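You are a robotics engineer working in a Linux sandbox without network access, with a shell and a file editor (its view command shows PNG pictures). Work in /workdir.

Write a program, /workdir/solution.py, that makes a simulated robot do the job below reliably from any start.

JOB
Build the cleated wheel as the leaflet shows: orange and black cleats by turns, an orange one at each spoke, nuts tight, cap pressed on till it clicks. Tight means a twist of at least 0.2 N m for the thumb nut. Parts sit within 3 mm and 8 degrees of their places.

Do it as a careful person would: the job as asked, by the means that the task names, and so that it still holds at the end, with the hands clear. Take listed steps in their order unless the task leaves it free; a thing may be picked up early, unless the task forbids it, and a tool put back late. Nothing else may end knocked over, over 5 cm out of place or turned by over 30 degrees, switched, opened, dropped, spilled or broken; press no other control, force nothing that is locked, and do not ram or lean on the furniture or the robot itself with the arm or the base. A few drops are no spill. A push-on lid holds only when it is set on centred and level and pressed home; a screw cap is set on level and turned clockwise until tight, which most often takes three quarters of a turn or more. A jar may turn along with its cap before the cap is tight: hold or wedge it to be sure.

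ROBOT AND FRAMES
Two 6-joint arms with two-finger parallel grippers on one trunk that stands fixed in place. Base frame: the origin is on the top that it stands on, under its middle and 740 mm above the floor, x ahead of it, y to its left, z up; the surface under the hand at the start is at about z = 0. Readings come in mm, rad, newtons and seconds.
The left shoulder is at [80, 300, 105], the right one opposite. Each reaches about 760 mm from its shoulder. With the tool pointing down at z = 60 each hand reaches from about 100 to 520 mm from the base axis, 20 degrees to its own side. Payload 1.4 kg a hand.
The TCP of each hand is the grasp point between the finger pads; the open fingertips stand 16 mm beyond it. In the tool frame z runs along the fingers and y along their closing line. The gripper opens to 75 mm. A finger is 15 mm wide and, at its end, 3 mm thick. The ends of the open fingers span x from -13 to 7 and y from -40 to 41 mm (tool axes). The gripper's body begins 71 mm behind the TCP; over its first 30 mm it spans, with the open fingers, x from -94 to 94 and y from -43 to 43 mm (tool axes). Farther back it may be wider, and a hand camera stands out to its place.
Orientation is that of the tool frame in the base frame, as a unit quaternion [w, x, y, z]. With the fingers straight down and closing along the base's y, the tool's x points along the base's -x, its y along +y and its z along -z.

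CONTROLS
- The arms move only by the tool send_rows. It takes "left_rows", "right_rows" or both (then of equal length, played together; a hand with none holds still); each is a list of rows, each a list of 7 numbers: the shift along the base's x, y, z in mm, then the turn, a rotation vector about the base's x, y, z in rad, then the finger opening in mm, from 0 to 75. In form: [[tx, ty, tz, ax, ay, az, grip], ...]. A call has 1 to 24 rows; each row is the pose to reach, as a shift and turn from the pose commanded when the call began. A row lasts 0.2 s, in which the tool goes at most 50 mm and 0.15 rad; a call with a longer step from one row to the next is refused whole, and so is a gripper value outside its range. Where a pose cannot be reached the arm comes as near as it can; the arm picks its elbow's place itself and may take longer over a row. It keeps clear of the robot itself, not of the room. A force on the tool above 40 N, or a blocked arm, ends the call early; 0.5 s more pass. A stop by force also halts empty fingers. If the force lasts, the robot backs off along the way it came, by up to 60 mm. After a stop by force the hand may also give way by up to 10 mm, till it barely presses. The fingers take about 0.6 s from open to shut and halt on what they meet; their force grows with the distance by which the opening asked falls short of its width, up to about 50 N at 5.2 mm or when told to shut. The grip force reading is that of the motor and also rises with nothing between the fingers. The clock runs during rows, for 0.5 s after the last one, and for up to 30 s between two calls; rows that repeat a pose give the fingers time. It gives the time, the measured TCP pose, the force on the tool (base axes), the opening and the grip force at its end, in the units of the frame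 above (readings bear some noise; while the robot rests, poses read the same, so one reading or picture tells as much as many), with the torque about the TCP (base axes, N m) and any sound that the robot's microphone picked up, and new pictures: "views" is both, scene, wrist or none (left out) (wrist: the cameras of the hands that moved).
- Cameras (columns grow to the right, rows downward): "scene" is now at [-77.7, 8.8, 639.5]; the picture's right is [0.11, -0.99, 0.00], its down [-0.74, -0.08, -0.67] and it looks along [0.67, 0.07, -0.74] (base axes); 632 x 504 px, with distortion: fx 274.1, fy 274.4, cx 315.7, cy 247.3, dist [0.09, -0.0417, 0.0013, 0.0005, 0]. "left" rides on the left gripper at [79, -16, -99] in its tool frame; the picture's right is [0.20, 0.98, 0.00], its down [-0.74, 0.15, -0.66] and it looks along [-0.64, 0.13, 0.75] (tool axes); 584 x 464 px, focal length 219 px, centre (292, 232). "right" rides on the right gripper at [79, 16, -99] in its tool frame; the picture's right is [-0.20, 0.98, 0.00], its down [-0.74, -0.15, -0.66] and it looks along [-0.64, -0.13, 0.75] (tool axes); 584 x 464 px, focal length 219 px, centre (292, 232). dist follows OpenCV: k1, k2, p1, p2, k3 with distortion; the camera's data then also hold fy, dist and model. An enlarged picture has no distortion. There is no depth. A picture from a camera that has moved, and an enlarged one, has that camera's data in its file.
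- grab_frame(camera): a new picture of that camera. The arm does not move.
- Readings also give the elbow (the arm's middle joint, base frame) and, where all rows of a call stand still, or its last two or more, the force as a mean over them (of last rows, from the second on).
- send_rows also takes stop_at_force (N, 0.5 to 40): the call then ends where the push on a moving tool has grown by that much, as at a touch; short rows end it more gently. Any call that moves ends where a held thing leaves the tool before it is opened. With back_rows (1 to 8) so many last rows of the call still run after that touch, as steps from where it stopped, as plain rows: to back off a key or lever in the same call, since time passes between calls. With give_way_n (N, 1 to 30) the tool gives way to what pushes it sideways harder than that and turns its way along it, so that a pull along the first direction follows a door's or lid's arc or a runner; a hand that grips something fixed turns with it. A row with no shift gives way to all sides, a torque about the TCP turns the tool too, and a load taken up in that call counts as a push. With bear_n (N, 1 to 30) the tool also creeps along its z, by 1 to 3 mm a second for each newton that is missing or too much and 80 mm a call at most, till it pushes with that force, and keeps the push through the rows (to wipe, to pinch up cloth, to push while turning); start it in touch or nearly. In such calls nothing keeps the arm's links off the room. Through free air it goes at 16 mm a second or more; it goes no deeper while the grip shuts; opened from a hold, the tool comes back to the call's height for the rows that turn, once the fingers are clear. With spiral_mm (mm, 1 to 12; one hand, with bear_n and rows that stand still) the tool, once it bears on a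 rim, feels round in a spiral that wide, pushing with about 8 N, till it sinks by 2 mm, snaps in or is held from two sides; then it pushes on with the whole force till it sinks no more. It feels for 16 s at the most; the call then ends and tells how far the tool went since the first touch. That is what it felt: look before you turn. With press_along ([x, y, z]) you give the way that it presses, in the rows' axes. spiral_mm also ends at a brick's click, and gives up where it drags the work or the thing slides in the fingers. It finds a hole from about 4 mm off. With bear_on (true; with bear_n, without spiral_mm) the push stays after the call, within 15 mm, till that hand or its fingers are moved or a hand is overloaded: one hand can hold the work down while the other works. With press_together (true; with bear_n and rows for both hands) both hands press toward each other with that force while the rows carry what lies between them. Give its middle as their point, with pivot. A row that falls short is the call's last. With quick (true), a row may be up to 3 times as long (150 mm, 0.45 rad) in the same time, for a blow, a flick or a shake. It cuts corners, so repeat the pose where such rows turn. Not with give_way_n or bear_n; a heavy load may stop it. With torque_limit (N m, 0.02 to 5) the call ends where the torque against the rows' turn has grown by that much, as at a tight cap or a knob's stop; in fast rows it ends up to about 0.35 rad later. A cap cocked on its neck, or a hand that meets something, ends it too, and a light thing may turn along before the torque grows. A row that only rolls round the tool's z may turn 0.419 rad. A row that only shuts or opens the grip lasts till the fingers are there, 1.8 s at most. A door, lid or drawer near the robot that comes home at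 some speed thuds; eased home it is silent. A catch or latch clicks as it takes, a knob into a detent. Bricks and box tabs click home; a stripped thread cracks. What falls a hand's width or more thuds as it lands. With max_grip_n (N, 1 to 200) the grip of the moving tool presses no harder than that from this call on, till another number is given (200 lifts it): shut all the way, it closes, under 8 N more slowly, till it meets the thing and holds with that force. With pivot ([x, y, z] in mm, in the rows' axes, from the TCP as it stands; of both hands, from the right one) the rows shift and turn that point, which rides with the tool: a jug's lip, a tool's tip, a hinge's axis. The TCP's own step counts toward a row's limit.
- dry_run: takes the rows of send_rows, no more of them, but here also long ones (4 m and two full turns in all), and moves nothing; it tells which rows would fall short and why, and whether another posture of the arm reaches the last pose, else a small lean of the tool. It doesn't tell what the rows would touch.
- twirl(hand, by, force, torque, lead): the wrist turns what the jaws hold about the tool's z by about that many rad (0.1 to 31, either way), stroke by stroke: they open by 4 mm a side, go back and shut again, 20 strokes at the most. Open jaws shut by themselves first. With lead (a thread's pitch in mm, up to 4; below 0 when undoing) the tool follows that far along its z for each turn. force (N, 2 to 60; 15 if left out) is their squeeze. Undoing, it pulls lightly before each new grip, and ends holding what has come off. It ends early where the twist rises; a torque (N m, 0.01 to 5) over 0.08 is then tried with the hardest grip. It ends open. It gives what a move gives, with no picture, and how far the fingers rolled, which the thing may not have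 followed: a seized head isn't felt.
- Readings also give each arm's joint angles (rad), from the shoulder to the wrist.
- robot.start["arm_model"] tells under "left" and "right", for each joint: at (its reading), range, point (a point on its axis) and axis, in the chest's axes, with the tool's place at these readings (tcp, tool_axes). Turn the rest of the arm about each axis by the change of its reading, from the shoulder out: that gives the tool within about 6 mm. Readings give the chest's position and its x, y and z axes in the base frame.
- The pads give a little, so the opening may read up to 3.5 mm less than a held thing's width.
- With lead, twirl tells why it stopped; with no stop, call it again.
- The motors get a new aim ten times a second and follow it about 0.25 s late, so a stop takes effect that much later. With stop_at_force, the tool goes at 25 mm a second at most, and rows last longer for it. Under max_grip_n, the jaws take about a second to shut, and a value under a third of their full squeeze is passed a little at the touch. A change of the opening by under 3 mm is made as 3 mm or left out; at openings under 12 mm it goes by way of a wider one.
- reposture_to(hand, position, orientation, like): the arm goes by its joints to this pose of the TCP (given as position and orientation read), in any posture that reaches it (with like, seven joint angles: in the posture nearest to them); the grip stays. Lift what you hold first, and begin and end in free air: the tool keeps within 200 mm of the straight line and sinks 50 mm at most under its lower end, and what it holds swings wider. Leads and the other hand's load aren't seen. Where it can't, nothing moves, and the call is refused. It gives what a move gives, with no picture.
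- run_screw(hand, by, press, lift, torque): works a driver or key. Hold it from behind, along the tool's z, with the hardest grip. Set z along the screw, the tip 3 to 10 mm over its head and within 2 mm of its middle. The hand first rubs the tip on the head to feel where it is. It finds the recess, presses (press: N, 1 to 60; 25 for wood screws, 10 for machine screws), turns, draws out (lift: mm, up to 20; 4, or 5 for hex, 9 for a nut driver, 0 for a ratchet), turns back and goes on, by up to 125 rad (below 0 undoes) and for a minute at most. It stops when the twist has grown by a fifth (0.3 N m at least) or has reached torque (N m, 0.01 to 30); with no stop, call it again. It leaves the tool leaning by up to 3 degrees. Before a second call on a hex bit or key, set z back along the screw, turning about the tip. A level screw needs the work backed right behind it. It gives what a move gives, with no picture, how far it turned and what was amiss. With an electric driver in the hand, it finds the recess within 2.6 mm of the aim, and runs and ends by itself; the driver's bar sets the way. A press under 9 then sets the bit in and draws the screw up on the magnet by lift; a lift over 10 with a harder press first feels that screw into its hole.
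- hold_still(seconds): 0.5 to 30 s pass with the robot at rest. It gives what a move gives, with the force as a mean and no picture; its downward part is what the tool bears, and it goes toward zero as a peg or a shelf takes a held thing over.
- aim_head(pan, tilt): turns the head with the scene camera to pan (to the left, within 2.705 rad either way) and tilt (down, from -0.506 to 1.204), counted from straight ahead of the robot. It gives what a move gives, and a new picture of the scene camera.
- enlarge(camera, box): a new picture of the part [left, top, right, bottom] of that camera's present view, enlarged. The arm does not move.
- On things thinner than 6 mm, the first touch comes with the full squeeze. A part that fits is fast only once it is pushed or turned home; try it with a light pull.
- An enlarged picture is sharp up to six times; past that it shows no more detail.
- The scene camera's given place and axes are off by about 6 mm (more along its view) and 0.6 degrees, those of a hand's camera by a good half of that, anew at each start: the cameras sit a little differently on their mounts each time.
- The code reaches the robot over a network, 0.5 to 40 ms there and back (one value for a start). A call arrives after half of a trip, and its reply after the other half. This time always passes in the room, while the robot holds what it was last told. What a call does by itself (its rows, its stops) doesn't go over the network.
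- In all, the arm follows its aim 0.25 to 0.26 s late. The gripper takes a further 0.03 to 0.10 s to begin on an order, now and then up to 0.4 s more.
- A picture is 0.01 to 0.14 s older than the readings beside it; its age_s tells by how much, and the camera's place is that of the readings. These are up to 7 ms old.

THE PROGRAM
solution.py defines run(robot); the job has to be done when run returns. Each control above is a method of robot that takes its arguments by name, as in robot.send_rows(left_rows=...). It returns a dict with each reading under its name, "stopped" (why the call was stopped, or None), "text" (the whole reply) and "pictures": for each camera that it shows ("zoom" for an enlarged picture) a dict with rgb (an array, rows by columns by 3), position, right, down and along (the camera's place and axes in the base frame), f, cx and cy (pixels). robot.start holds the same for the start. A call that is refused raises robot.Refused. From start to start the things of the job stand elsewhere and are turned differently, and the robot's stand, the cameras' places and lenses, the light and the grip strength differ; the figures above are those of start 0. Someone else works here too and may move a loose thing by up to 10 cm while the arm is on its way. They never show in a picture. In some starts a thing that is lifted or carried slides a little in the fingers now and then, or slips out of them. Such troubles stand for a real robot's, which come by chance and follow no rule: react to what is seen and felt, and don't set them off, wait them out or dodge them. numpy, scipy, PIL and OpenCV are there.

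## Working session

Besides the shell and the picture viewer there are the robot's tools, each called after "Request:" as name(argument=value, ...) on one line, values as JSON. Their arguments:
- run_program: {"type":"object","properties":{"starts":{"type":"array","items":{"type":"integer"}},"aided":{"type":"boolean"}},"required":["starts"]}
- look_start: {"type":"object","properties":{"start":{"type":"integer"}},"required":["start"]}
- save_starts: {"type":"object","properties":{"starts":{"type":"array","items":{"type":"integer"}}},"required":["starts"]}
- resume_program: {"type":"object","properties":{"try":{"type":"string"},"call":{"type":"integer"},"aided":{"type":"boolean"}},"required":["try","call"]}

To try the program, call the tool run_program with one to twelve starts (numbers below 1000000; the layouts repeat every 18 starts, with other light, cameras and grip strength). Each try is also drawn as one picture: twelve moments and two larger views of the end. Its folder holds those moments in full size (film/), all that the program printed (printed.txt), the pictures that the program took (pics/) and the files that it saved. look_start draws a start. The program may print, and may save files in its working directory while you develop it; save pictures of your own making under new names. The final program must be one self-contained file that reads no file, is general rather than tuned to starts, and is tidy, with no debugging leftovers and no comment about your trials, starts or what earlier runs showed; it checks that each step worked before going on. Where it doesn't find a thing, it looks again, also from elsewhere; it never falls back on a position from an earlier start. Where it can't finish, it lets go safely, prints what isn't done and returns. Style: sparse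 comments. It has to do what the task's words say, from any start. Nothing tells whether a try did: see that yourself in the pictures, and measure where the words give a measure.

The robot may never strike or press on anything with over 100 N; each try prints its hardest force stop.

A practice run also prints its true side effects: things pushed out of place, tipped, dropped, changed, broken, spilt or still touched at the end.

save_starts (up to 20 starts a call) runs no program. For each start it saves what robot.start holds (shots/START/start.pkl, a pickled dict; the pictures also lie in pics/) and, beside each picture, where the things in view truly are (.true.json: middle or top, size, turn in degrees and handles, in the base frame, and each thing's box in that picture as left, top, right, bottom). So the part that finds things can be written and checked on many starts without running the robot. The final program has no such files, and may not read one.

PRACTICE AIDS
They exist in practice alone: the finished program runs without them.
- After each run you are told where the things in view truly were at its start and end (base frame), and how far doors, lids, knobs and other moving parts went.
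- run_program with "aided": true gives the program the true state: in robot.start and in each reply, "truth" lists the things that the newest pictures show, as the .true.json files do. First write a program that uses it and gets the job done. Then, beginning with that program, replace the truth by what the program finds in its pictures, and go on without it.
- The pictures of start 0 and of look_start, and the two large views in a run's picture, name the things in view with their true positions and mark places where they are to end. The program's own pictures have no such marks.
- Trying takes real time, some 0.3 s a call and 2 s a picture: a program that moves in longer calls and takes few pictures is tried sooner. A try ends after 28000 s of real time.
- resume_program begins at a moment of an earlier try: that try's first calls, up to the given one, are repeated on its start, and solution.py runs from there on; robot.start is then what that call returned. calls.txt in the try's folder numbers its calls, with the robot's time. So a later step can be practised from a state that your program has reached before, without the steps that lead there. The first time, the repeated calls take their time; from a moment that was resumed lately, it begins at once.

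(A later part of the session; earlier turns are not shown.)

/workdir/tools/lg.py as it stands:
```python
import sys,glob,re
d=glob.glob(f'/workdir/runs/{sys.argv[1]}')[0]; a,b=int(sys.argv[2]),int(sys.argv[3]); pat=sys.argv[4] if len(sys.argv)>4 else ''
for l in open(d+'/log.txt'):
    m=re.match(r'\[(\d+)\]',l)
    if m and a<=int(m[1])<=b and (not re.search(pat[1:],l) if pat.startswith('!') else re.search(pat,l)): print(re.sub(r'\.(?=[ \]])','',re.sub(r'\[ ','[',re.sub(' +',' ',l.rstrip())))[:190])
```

View /workdir/tmp/a.png

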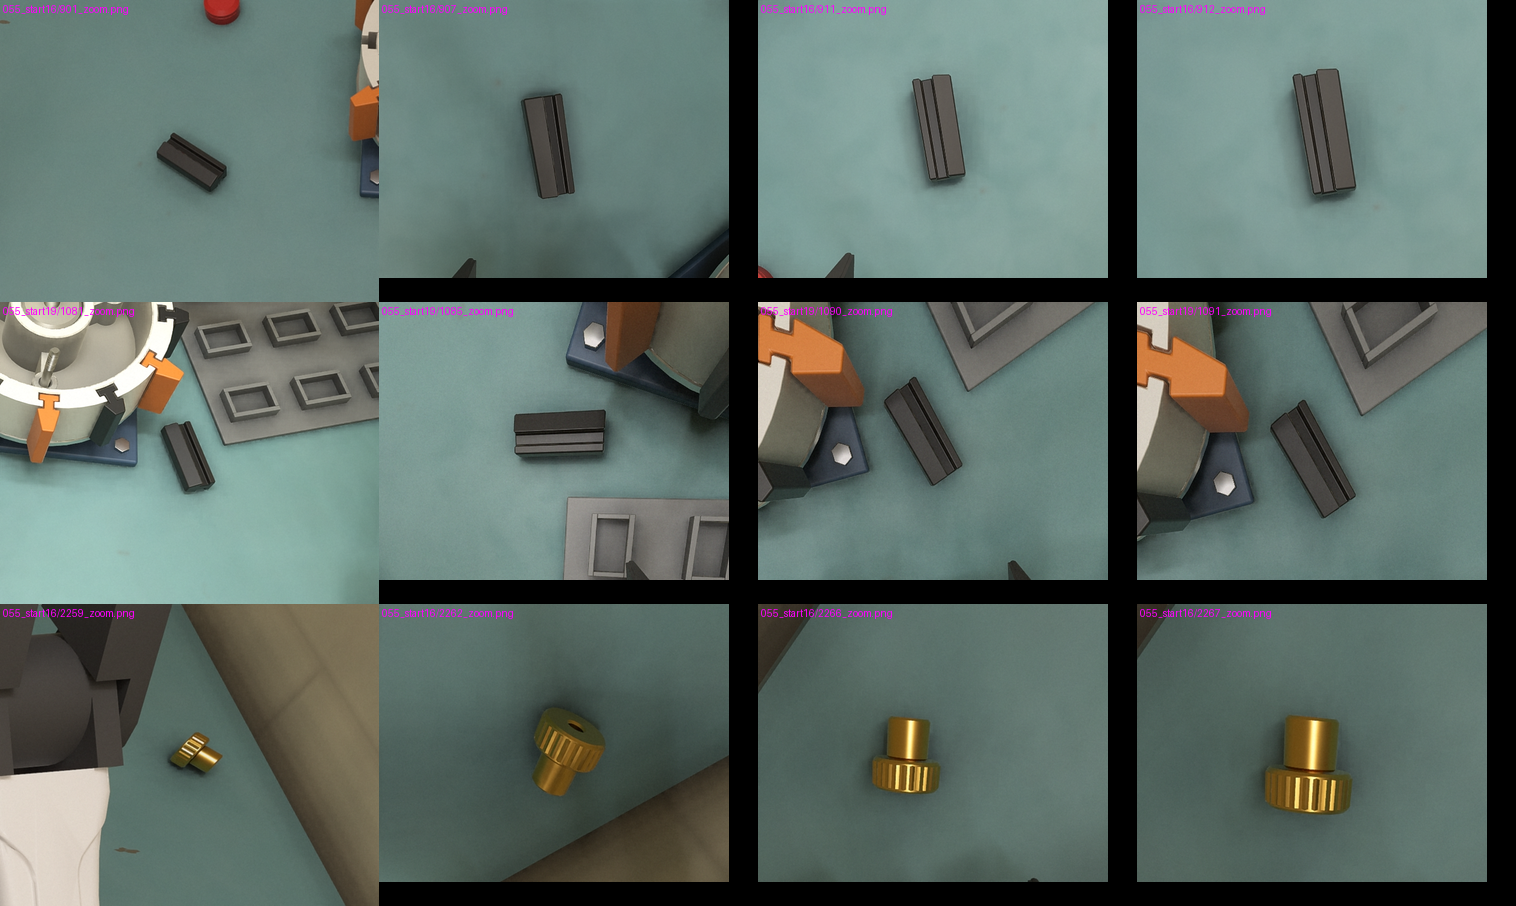

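```bash
cd /workdir && for x in "15 780 1019" "16 1200 1340" "23 700 975"; do set -- $x; echo "== $1"; python3 tools/lg.py 055_start$1 $2 $3 'PLAN|PECK|RIM|TROUBLE|SETDOWN|SEATED' | sed -E 's/(PECK|RIM) \[([^ ]+ [^ ]+ [^ ]+).*/\1 \2/' | cut -c1-60 | tr '\n' ';' | cut -c1-1300; echo; done
```

```text
== 15
[790] PECK 3.03 -1.2 44.16;[793] RIM 2.74 -1.42 45.65;[804] PECK 0.76 0.19 45.89;[807] RIM 0.43 -0.01 45.88;[832] PECK 2.46 -2.05 45.05;[835] RIM 2.23 -2.27 45.79;[840] PECK 2.24 0.68 45.45;[843] RIM 2.15 0.84 45.78;[854] PECK -0.8 -0.87 46.72;[857] RIM -0.28 -1.18 46.04;[870] PECK 3.8 -0.8 44.24;[873] RIM 3.85 -0.59 45.56;[885] PECK 1.72 0.87 45.43;[888] RIM 1.8 0.61 45.84;[903] PECK 1.61 -2.09 45.31;[906] RIM 1.76 -2.22 45.86;[906] TROUBLE the black cleat does not go in;[921] PECK 0.4 -0.41 45.77;[924] RIM 1.17 0.05 45.88;[929] PECK 2.53 -0.74 44.88;[932] RIM 2.63 -1.25 45.7;[941] PECK 3.02 -1.82 45.27;[944] RIM 2.62 -2.15 45.74;[949] PECK 1.82 0.56 45.43;[952] RIM 1.85 0.57 45.82;[973] PECK 0.45 -0.12 45.9;[976] RIM 0.57 -0.4 45.96;[981] PECK 4.63 -0.82 40.76;[984] RIM 3.75 -0.98 44.77;[995] PECK 1.25 0.86 46.36;[998] RIM 1.44 0.66 46.04;[1014] PECK 1.92 -2.55 45.79;[1017] RIM 2.26 -2.84 45.91;[1017] TROUBLE the black cleat does not go in;[1019] SETDOWN [[0.0, -1.0, 0.0, 124.0], [1.0, 0.0, 0.0, -21;

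== 16
[1217] PECK 0.06 -9.31 46.62;[1219] RIM -1.2 -10.69 46.5;[1226] PECK -0.54 -6.24 46.67;[1228] RIM -1.31 -7.31 46.46;[1268] PECK -0.99 -9.8 46.09;[1270] RIM -1.48 -11.61 46.41;[1285] PECK 1.93 -1.72 45.5;[1287] RIM 1.3 -2.58 46.19;[1294] PECK -0.05 -1.34 45.49;[1296] RIM -0.77 -2.02 46.18;[1300] PECK 1.76 -2.24 45.22;[1302] RIM 1.76 -3.42 46.04;[1309] PECK -0.64 -1.81 45.23;[1311] RIM -2.44 -2.57 46.13;[1334] PECK -0.99 -1.87 45.16;[1336] RIM -1.45 -2.93 46.04;[1336] TROUBLE the black cleat does not go in;[1338] SETDOWN [[-0.87, -0.5, 0.0, 228.23], [0.5, -0.87, 0.0;

== 23
[719] PECK 0.5 -0.34 43.93;[722] RIM 0.56 -2.67 46.05;[747] PECK 1.53 1.85 43.82;[750] RIM 1.98 0.11 46.02;[766] PECK -2.41 0.22 44.98;[769] RIM -2.12 -0.61 46.07;[792] PECK 1.1 -0.85 43.91;[795] RIM 1.45 -2.97 45.97;[800] PECK 0.36 1.41 36.41;[804] RIM -1.36 -5.06 44.7;[819] PECK -0.23 -0.08 42.76;[822] RIM 0.45 -1.05 44.7;[822] TROUBLE the black cleat does not go in;[843] PECK -0.12 0.95 46.18;[846] RIM 0.13 1.83 46.06;[860] PECK 1.37 0.13 46.71;[863] RIM 1.61 1.1 46.15;[874] PECK 0.56 0.19 37.94;[894] PECK 1.29 0.52 47.07;[897] RIM 1.66 2.38 46.2;[909] PECK 0 0.46 38.52;[913] RIM -0.74 -4.27 43.97;[941] PECK 0.45 -0.89 43.18;[944] RIM 0.73 -3.45 45.96;[949] PECK -0.37 1.65 36.84;[953] RIM -0.42 -2.3 43.05;[970] PECK -0.9 -0.62 44.1;[973] RIM -0.37 -2.47 46.07;[973] TROUBLE the black cleat does not go in;[975] SETDOWN [[1.0, 0.0, 0.0, 114.5], [0.0, 1.0, 0.0, -12.0;
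```

```bash
cd /workdir; python3 tools/lg.py 055_start23 680 805 'PLAN|PECK|RIM|miss|move|grip|match#[0-9]+ [a-z]+ black' | cut -c1-120 | grep -v loose | head -60
```

```text
[680] match#645 right black cleat sup 0.56 col 1.00 n 131 chi 10.8 [0.2 4.4 -4.8 -9.6 -3.6 -6.1]
[680] miss [0.13 2.39 46.72 -44.11 -2.43 -9.32]
[681] move right 1 [292 -284 130] err [0.9 0.3 0.2] [-1 -2 2 -6 -1 3] F [0 0.4 0.3]
[688] match#649 right black cleat sup 0.63 col 1.00 n 131 chi 1.2 [-0 3.4 -3.5 -10.2 0.8 18.1]
[688] miss [-0.25 1.43 51.61 18.87 12.94 10.63]
[689] move right 1 [290 -284 132] err [0.3 -0.3 -0.6] [-3 -1 3 -4 -2 -2] F [-0.2 -1 -2 ]
[691] match#653 right black cleat sup 0.61 col 1.00 n 132 chi 0.6 [0 2.1 -1.9 0.5 -1 -9.9]
[691] miss [0.09 0.65 49.41 0.68 0.49 -5.27]
[692] move right 2 [290 -284 116] err [-0.5 1.2 10.1] [2 -23 -21 20 -6 -6] F [-0.4 1.1 6.5]
[692] PECK [-1.68 0.12 44.38 20.62 11.4 9.91]
[694] match#657 right black cleat sup 0.60 col 1.00 n 132 chi 0.3 [0 1.5 -1.5 -1.7 -1.5 -2.5]
[695] match#659 scene black cleat sup 0.45 col 0.95 n 86 chi 6.8 [0.2 -2.7 2.6 22.9 10.1 16.9]
[695] miss [-1.55 -2.87 47.66 34.14 16.35 14.77]
[695] RIM [-1.34 -1.52 46.12 33.31 18.84 14.96]
[696] move right 1 [292 -284 131] err [-0.3 -0.1 -0.3] [0 1 0 1 2 5] F [-1.9 0.6 -1.1]
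[698] match#662 right black cleat sup 0.62 col 1.00 n 132 chi 6.3 [-0.1 2 -1.9 7.5 -2.2 -7 ]
[699] match#664 scene black cleat sup 0.44 col 0.92 n 105 chi 4.7 [0.3 -0.5 0.5 8.7 7.8 14.4]
[699] miss [0.2 -1.44 51.06 0.26 -6.73 -1.46]
[707] match#667 right black cleat sup 0.58 col 1.00 n 132 chi 8.7 [-0 2.1 -2 7.8 -3 -7.1]
[707] miss [0.03 0.58 48.76 -10.14 -12.6 -15.38]
[708] move right 1 [290 -284 131] err [0.9 0.3 1.2] [2 2 -5 1 2 4] F [0.3 0.3 -0.3]
[718] match#671 right black cleat sup 0.61 col 1.00 n 117 chi 0.9 [-0 2.2 -2.2 -11.5 1.1 16.2]
[718] miss [0.59 -1.35 49.49 21.63 11.55 6.91]
[719] move right 2 [289 -284 116] err [-0.8 -0.5 9.7] [0 -21 -22 23 2 -5] F [-2.9 -1.2 6.9]
[719] PECK [0.5 -0.34 43.93 19.11 3.62 4.3 ]
[721] match#675 right black cleat sup 0.60 col 1.00 n 128 chi 0.2 [0 1.3 -1.1 2.2 -2.3 -4.4]
[722] match#677 scene black cleat sup 0.47 col 0.91 n 91 chi 7.2 [0.1 -2.7 2.5 28.2 10.4 18.7]
[722] miss [0.36 -3.76 47.25 36.53 9.43 10.04]
[722] RIM [0.56 -2.67 46.05 35.58 11.03 9.94]
[723] move right 1 [293 -285 131] err [0.6 0.3 0 ] [-4 -2 2 -5 -6 3] F [0.1 1.4 -1.5]
[725] match#680 right black cleat sup 0.62 col 1.00 n 132 chi 5.7 [-0 1.9 -1.9 5.6 -2.2 -8.2]
[726] match#682 scene black cleat sup 0.47 col 0.92 n 101 chi 5.5 [0.3 -0.3 0.2 18.4 7.6 11.3]
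[726] miss [-0.2 0.93 51.17 7.7 2 -3.66]
[735] match#685 right black cleat sup 0.58 col 1.00 n 132 chi 7.4 [-0.1 2 -1.9 5 -1.9 -8.4]
[735] miss [0.6 1.94 50.31 3.3 1.05 -19.95]
[736] move right 1 [291 -285 132] err [-0.4 -0.9 2.8] [-7 -10 -3 3 -6 -8] F [0.7 0.4 -1.3]
[746] match#689 right black cleat sup 0.61 col 1.00 n 119 chi 0.8 [-0 2.1 -2.2 -11.4 1.5 15.2]
[746] miss [1.18 1.27 49.03 10.06 7.12 17.49]
[747] move right 2 [290 -285 116] err [0 -1 9.7] [2 -16 -25 23 8 -6] F [-1.9 -0.5 10.3]
[747] PECK [1.53 1.85 43.82 19.06 -2.61 4.56]
[749] match#693 right black cleat sup 0.62 col 1.00 n 131 chi 0.2 [-0 1.1 -1.1 1.4 -1.1 -6 ]
[750] match#695 scene black cleat sup 0.48 col 0.90 n 95 chi 5.4 [0.2 -2.8 2.7 22 7.9 17.5]
[750] miss [1.79 -0.87 47.09 34.75 0.93 8.15]
[750] RIM [1.98 0.11 46.02 33.96 2.28 7.92]
[751] move right 1 [292 -283 131] err [-0.9 1.7 -0.6] [4 -4 5 -2 -5 -2] F [-0.1 0.6 -0.7]
[753] match#698 right black cleat sup 0.60 col 1.00 n 132 chi 5.5 [-0 1.9 -1.8 6.2 -2.4 -6.7]
[754] match#700 scene black cleat sup 0.44 col 0.90 n 99 chi 4.3 [0.3 -0.4 0.3 12.3 7.2 12.4]
[754] miss [-2.46 -2 50.61 1.89 -0.17 9.34]
[755] move right 1 [293 -283 130] err [-0.1 1.1 0 ] [2 -1 1 -1 -3 4] F [-0.3 0 -0.6]
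[765] match#703 right black cleat sup 0.59 col 1.00 n 132 chi 7.8 [-0 2 -1.9 7 -2.4 -8.9]
[765] miss [-1.01 0.64 48.69 -14.48 -1.84 -19.74]
[766] move right 2 [291 -283 115] err [-0.5 1 10.7] [3 -26 -21 20 -2 0] F [-1.1 -0.2 6.3]
[766] PECK [-2.41 0.22 44.98 23.82 10.8 3.92]
[768] match#707 right black cleat sup 0.59 col 1.00 n 117 chi 1.0 [-0.1 2.2 -2.3 -15.2 2.4 16 ]
[769] match#709 scene black cleat sup 0.45 col 0.90 n 85 chi 4.2 [0.1 -2.5 2.4 22.1 7.3 21.5]
[769] miss [-2.31 -1.81 47.45 29.04 15.13 22.7 ]
[769] RIM [-2.12 -0.61 46.07 27.89 17.16 23.2 ]
[770] move right 1 [291 -285 131] err [-0.7 -1.4 -0.5] [-2 -1 2 1 5 0] F [-0.7 0.4 -1.2]
[772] match#712 right black cleat sup 0.61 col 1.00 n 132 chi 5.6 [-0.1 1.9 -1.7 8.8 -1.8 -15.4]
[773] match#714 scene black cleat sup 0.46 col 0.90 n 100 chi 6.3 [0.4 -0.7 0.7 16.8 7 15 ]
```

```bash
cd /workdir && python3 tools/lg.py 055_start15 762 808 'PLAN|PECK|RIM|miss|grip|match#[0-9]+ [a-z]+ black' | cut -c1-120 | grep -v loose | head -30; python3 tools/lg.py 055_start16 1164 1230 'PLAN|PECK|RIM|miss|move|grip' | cut -c1-120 | tail -22
```

```text
[765] PLAN black cleat 1.21 right 3 10.0 [0 0 50]
[769] match#1740 right black cleat sup 0.49 col 0.97 n 120 chi 7.8 [6 -0.3 0.2 -11.4 0.1 -0.3]
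[771] match#1742 right black cleat sup 0.47 col 0.97 n 119 chi 1.9 [0.6 -0.3 0.2 -5.9 -0.2 2.3]
[773] match#1744 right black cleat sup 0.46 col 0.97 n 118 chi 2.8 [0.3 -0.5 0.1 -7.9 0 -1.1]
[774] grip right (0,) 10.9 57.7
[776] match#1745 right black cleat sup 0.52 col 0.99 n 105 chi 2.6 [-0 -0.4 0.3 -29.1 12.5 -26.7]
[781] match#1749 right black cleat sup 0.53 col 0.99 n 101 chi 0.4 [0 0 0.1 -3.8 5.8 0.2]
[782] match#1751 scene black cleat sup 0.08 col 0.85 n 80 chi 1.6 [0.4 0.2 -1.3 -0.2 2.2 6.5]
[782] miss [-1.08 2.83 64.15 0.59 7.31 2.68]
[785] match#1754 right black cleat sup 0.53 col 1.00 n 100 chi 0.5 [0.1 -0 -0.1 -4.1 8.3 -1.8]
[785] miss [-1.11 0.59 53.53 -2.61 7.06 2.07]
[788] match#1758 right black cleat sup 0.52 col 1.00 n 100 chi 1.0 [0.3 -0.1 -0.3 -5.9 9.7 2.5]
[789] match#1760 scene black cleat sup 0.10 col 0.89 n 81 chi 0.7 [-0.2 0 0 1.1 13.8 -0.2]
[789] miss [-0.14 -0.05 50.42 -7.56 10.53 3.78]
[790] PECK [3.03 -1.2 44.16 -15.89 -23.67 -0.68]
[792] match#1763 right black cleat sup 0.53 col 1.00 n 98 chi 0.5 [0.3 -0.1 -0.4 -2.6 8.4 1.3]
[793] match#1765 scene black cleat sup 0.06 col 0.83 n 77 chi 2.2 [1 0.2 -1.9 0.4 0.9 3.6]
[793] miss [3.29 -1.48 44.61 -20.08 -18.08 2.37]
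[793] RIM [2.74 -1.42 45.65 -20.16 -20.33 2.16]
[796] match#1768 right black cleat sup 0.52 col 1.00 n 100 chi 1.0 [0.4 -0.1 -0.7 -2.5 3.3 -0.3]
[797] match#1770 scene black cleat sup 0.10 col 0.89 n 81 chi 0.7 [0.6 -0 -0.5 0.5 4 -1.2]
[797] miss [-0.96 1.13 51.33 2.34 6.55 0.07]
[803] match#1773 right black cleat sup 0.51 col 1.00 n 100 chi 1.0 [0.5 -0.1 -0.8 -2.3 3.1 -0.1]
[803] miss [0.5 -0.09 51.36 -2.93 4.39 -0.55]
[804] PECK [0.76 0.19 45.89 -13.32 -16.47 1.53]
[806] match#1777 right black cleat sup 0.52 col 1.00 n 99 chi 1.0 [0.5 -0.1 -0.8 -1.7 2.7 0.1]
[807] match#1779 scene black cleat sup 0.06 col 0.86 n 78 chi 0.8 [-0.1 0.1 -0.5 1.1 13.3 1.5]
[807] miss [0.27 0.01 46.26 -16.54 -10.68 2.88]
[807] RIM [0.43 -0.01 45.88 -16.51 -9.48 2.99]
[1197] grip right (0,) 17.6 54.6
[1198] move right 7 [301 -408 77] err [-0.2 -0.2 0.4] [-0 1 -2 3 2 4] F [0.8 0.2 -0.8]
[1202] move right 2 [207 -48 138] err [0.4 -0.4 2.8] [1 -8 -2 1 6 6] F [-0.2 0.6 1.6]
[1205] miss [0.37 -0.9 62.32 -73.76 -13.46 -1.21]
[1206] move right 1 [208 -46 133] err [1.3 -0.4 -0.6] [-5 -1 5 -6 -3 -8] F [-0.2 0.1 -0.3]
[1208] miss [-2.01 -0.61 53.87 -4.92 7.84 5.89]
[1209] move right 1 [208 -45 130] err [0.4 -0.1 -0.5] [-1 1 1 -1 0 -3] F [0.4 -0.2 1.6]
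[1211] miss [-1.21 -0.04 50.81 -0.12 4.08 3.01]
[1216] miss [-0.45 -0.08 50.76 -0.36 1.78 3.58]
[1217] move right 2 [207 -45 113] err [3.7 6.4 12.3] [-2 -1 -18 -24 -0 0] F [0.4 1.3 2.9]
[1217] PECK [0.06 -9.31 46.62 -42.93 -2.56 -1.52]
[1219] miss [-0.89 -10.01 47.14 -46.56 1.26 -3.72]
[1219] RIM [-1.2 -10.69 46.5 -43.74 2.89 -5.96]
[1220] move right 2 [206 -46 130] err [-0.9 1.5 3.8] [-5 -7 -2 -5 -17 1] F [-0.5 0.1 -1.1]
[1222] miss [3.42 -0.56 54.55 -13.46 -16.09 13.91]
[1223] move right 1 [207 -45 130] err [0.2 -0 -2.1] [-5 7 -0 1 -9 -7] F [0.5 -0.5 -0.5]
[1225] miss [-0.36 0.03 48.71 7.54 1.85 6.87]
[1226] move right 2 [207 -45 113] err [2.5 3.4 12.2] [-2 -18 -11 -15 0 -4] F [0.2 0.3 2.2]
[1226] PECK [-0.54 -6.24 46.67 -44.25 1.34 0.64]
[1228] miss [-1 -6.58 47.1 -44 3.13 -3.41]
[1228] RIM [-1.31 -7.31 46.46 -40.92 4.73 -5.6 ]
[1229] move right 1 [206 -46 130] err [0.8 1.1 -0.3] [-2 4 2 -10 -1 4] F [-1 -0.2 -0.8]
```

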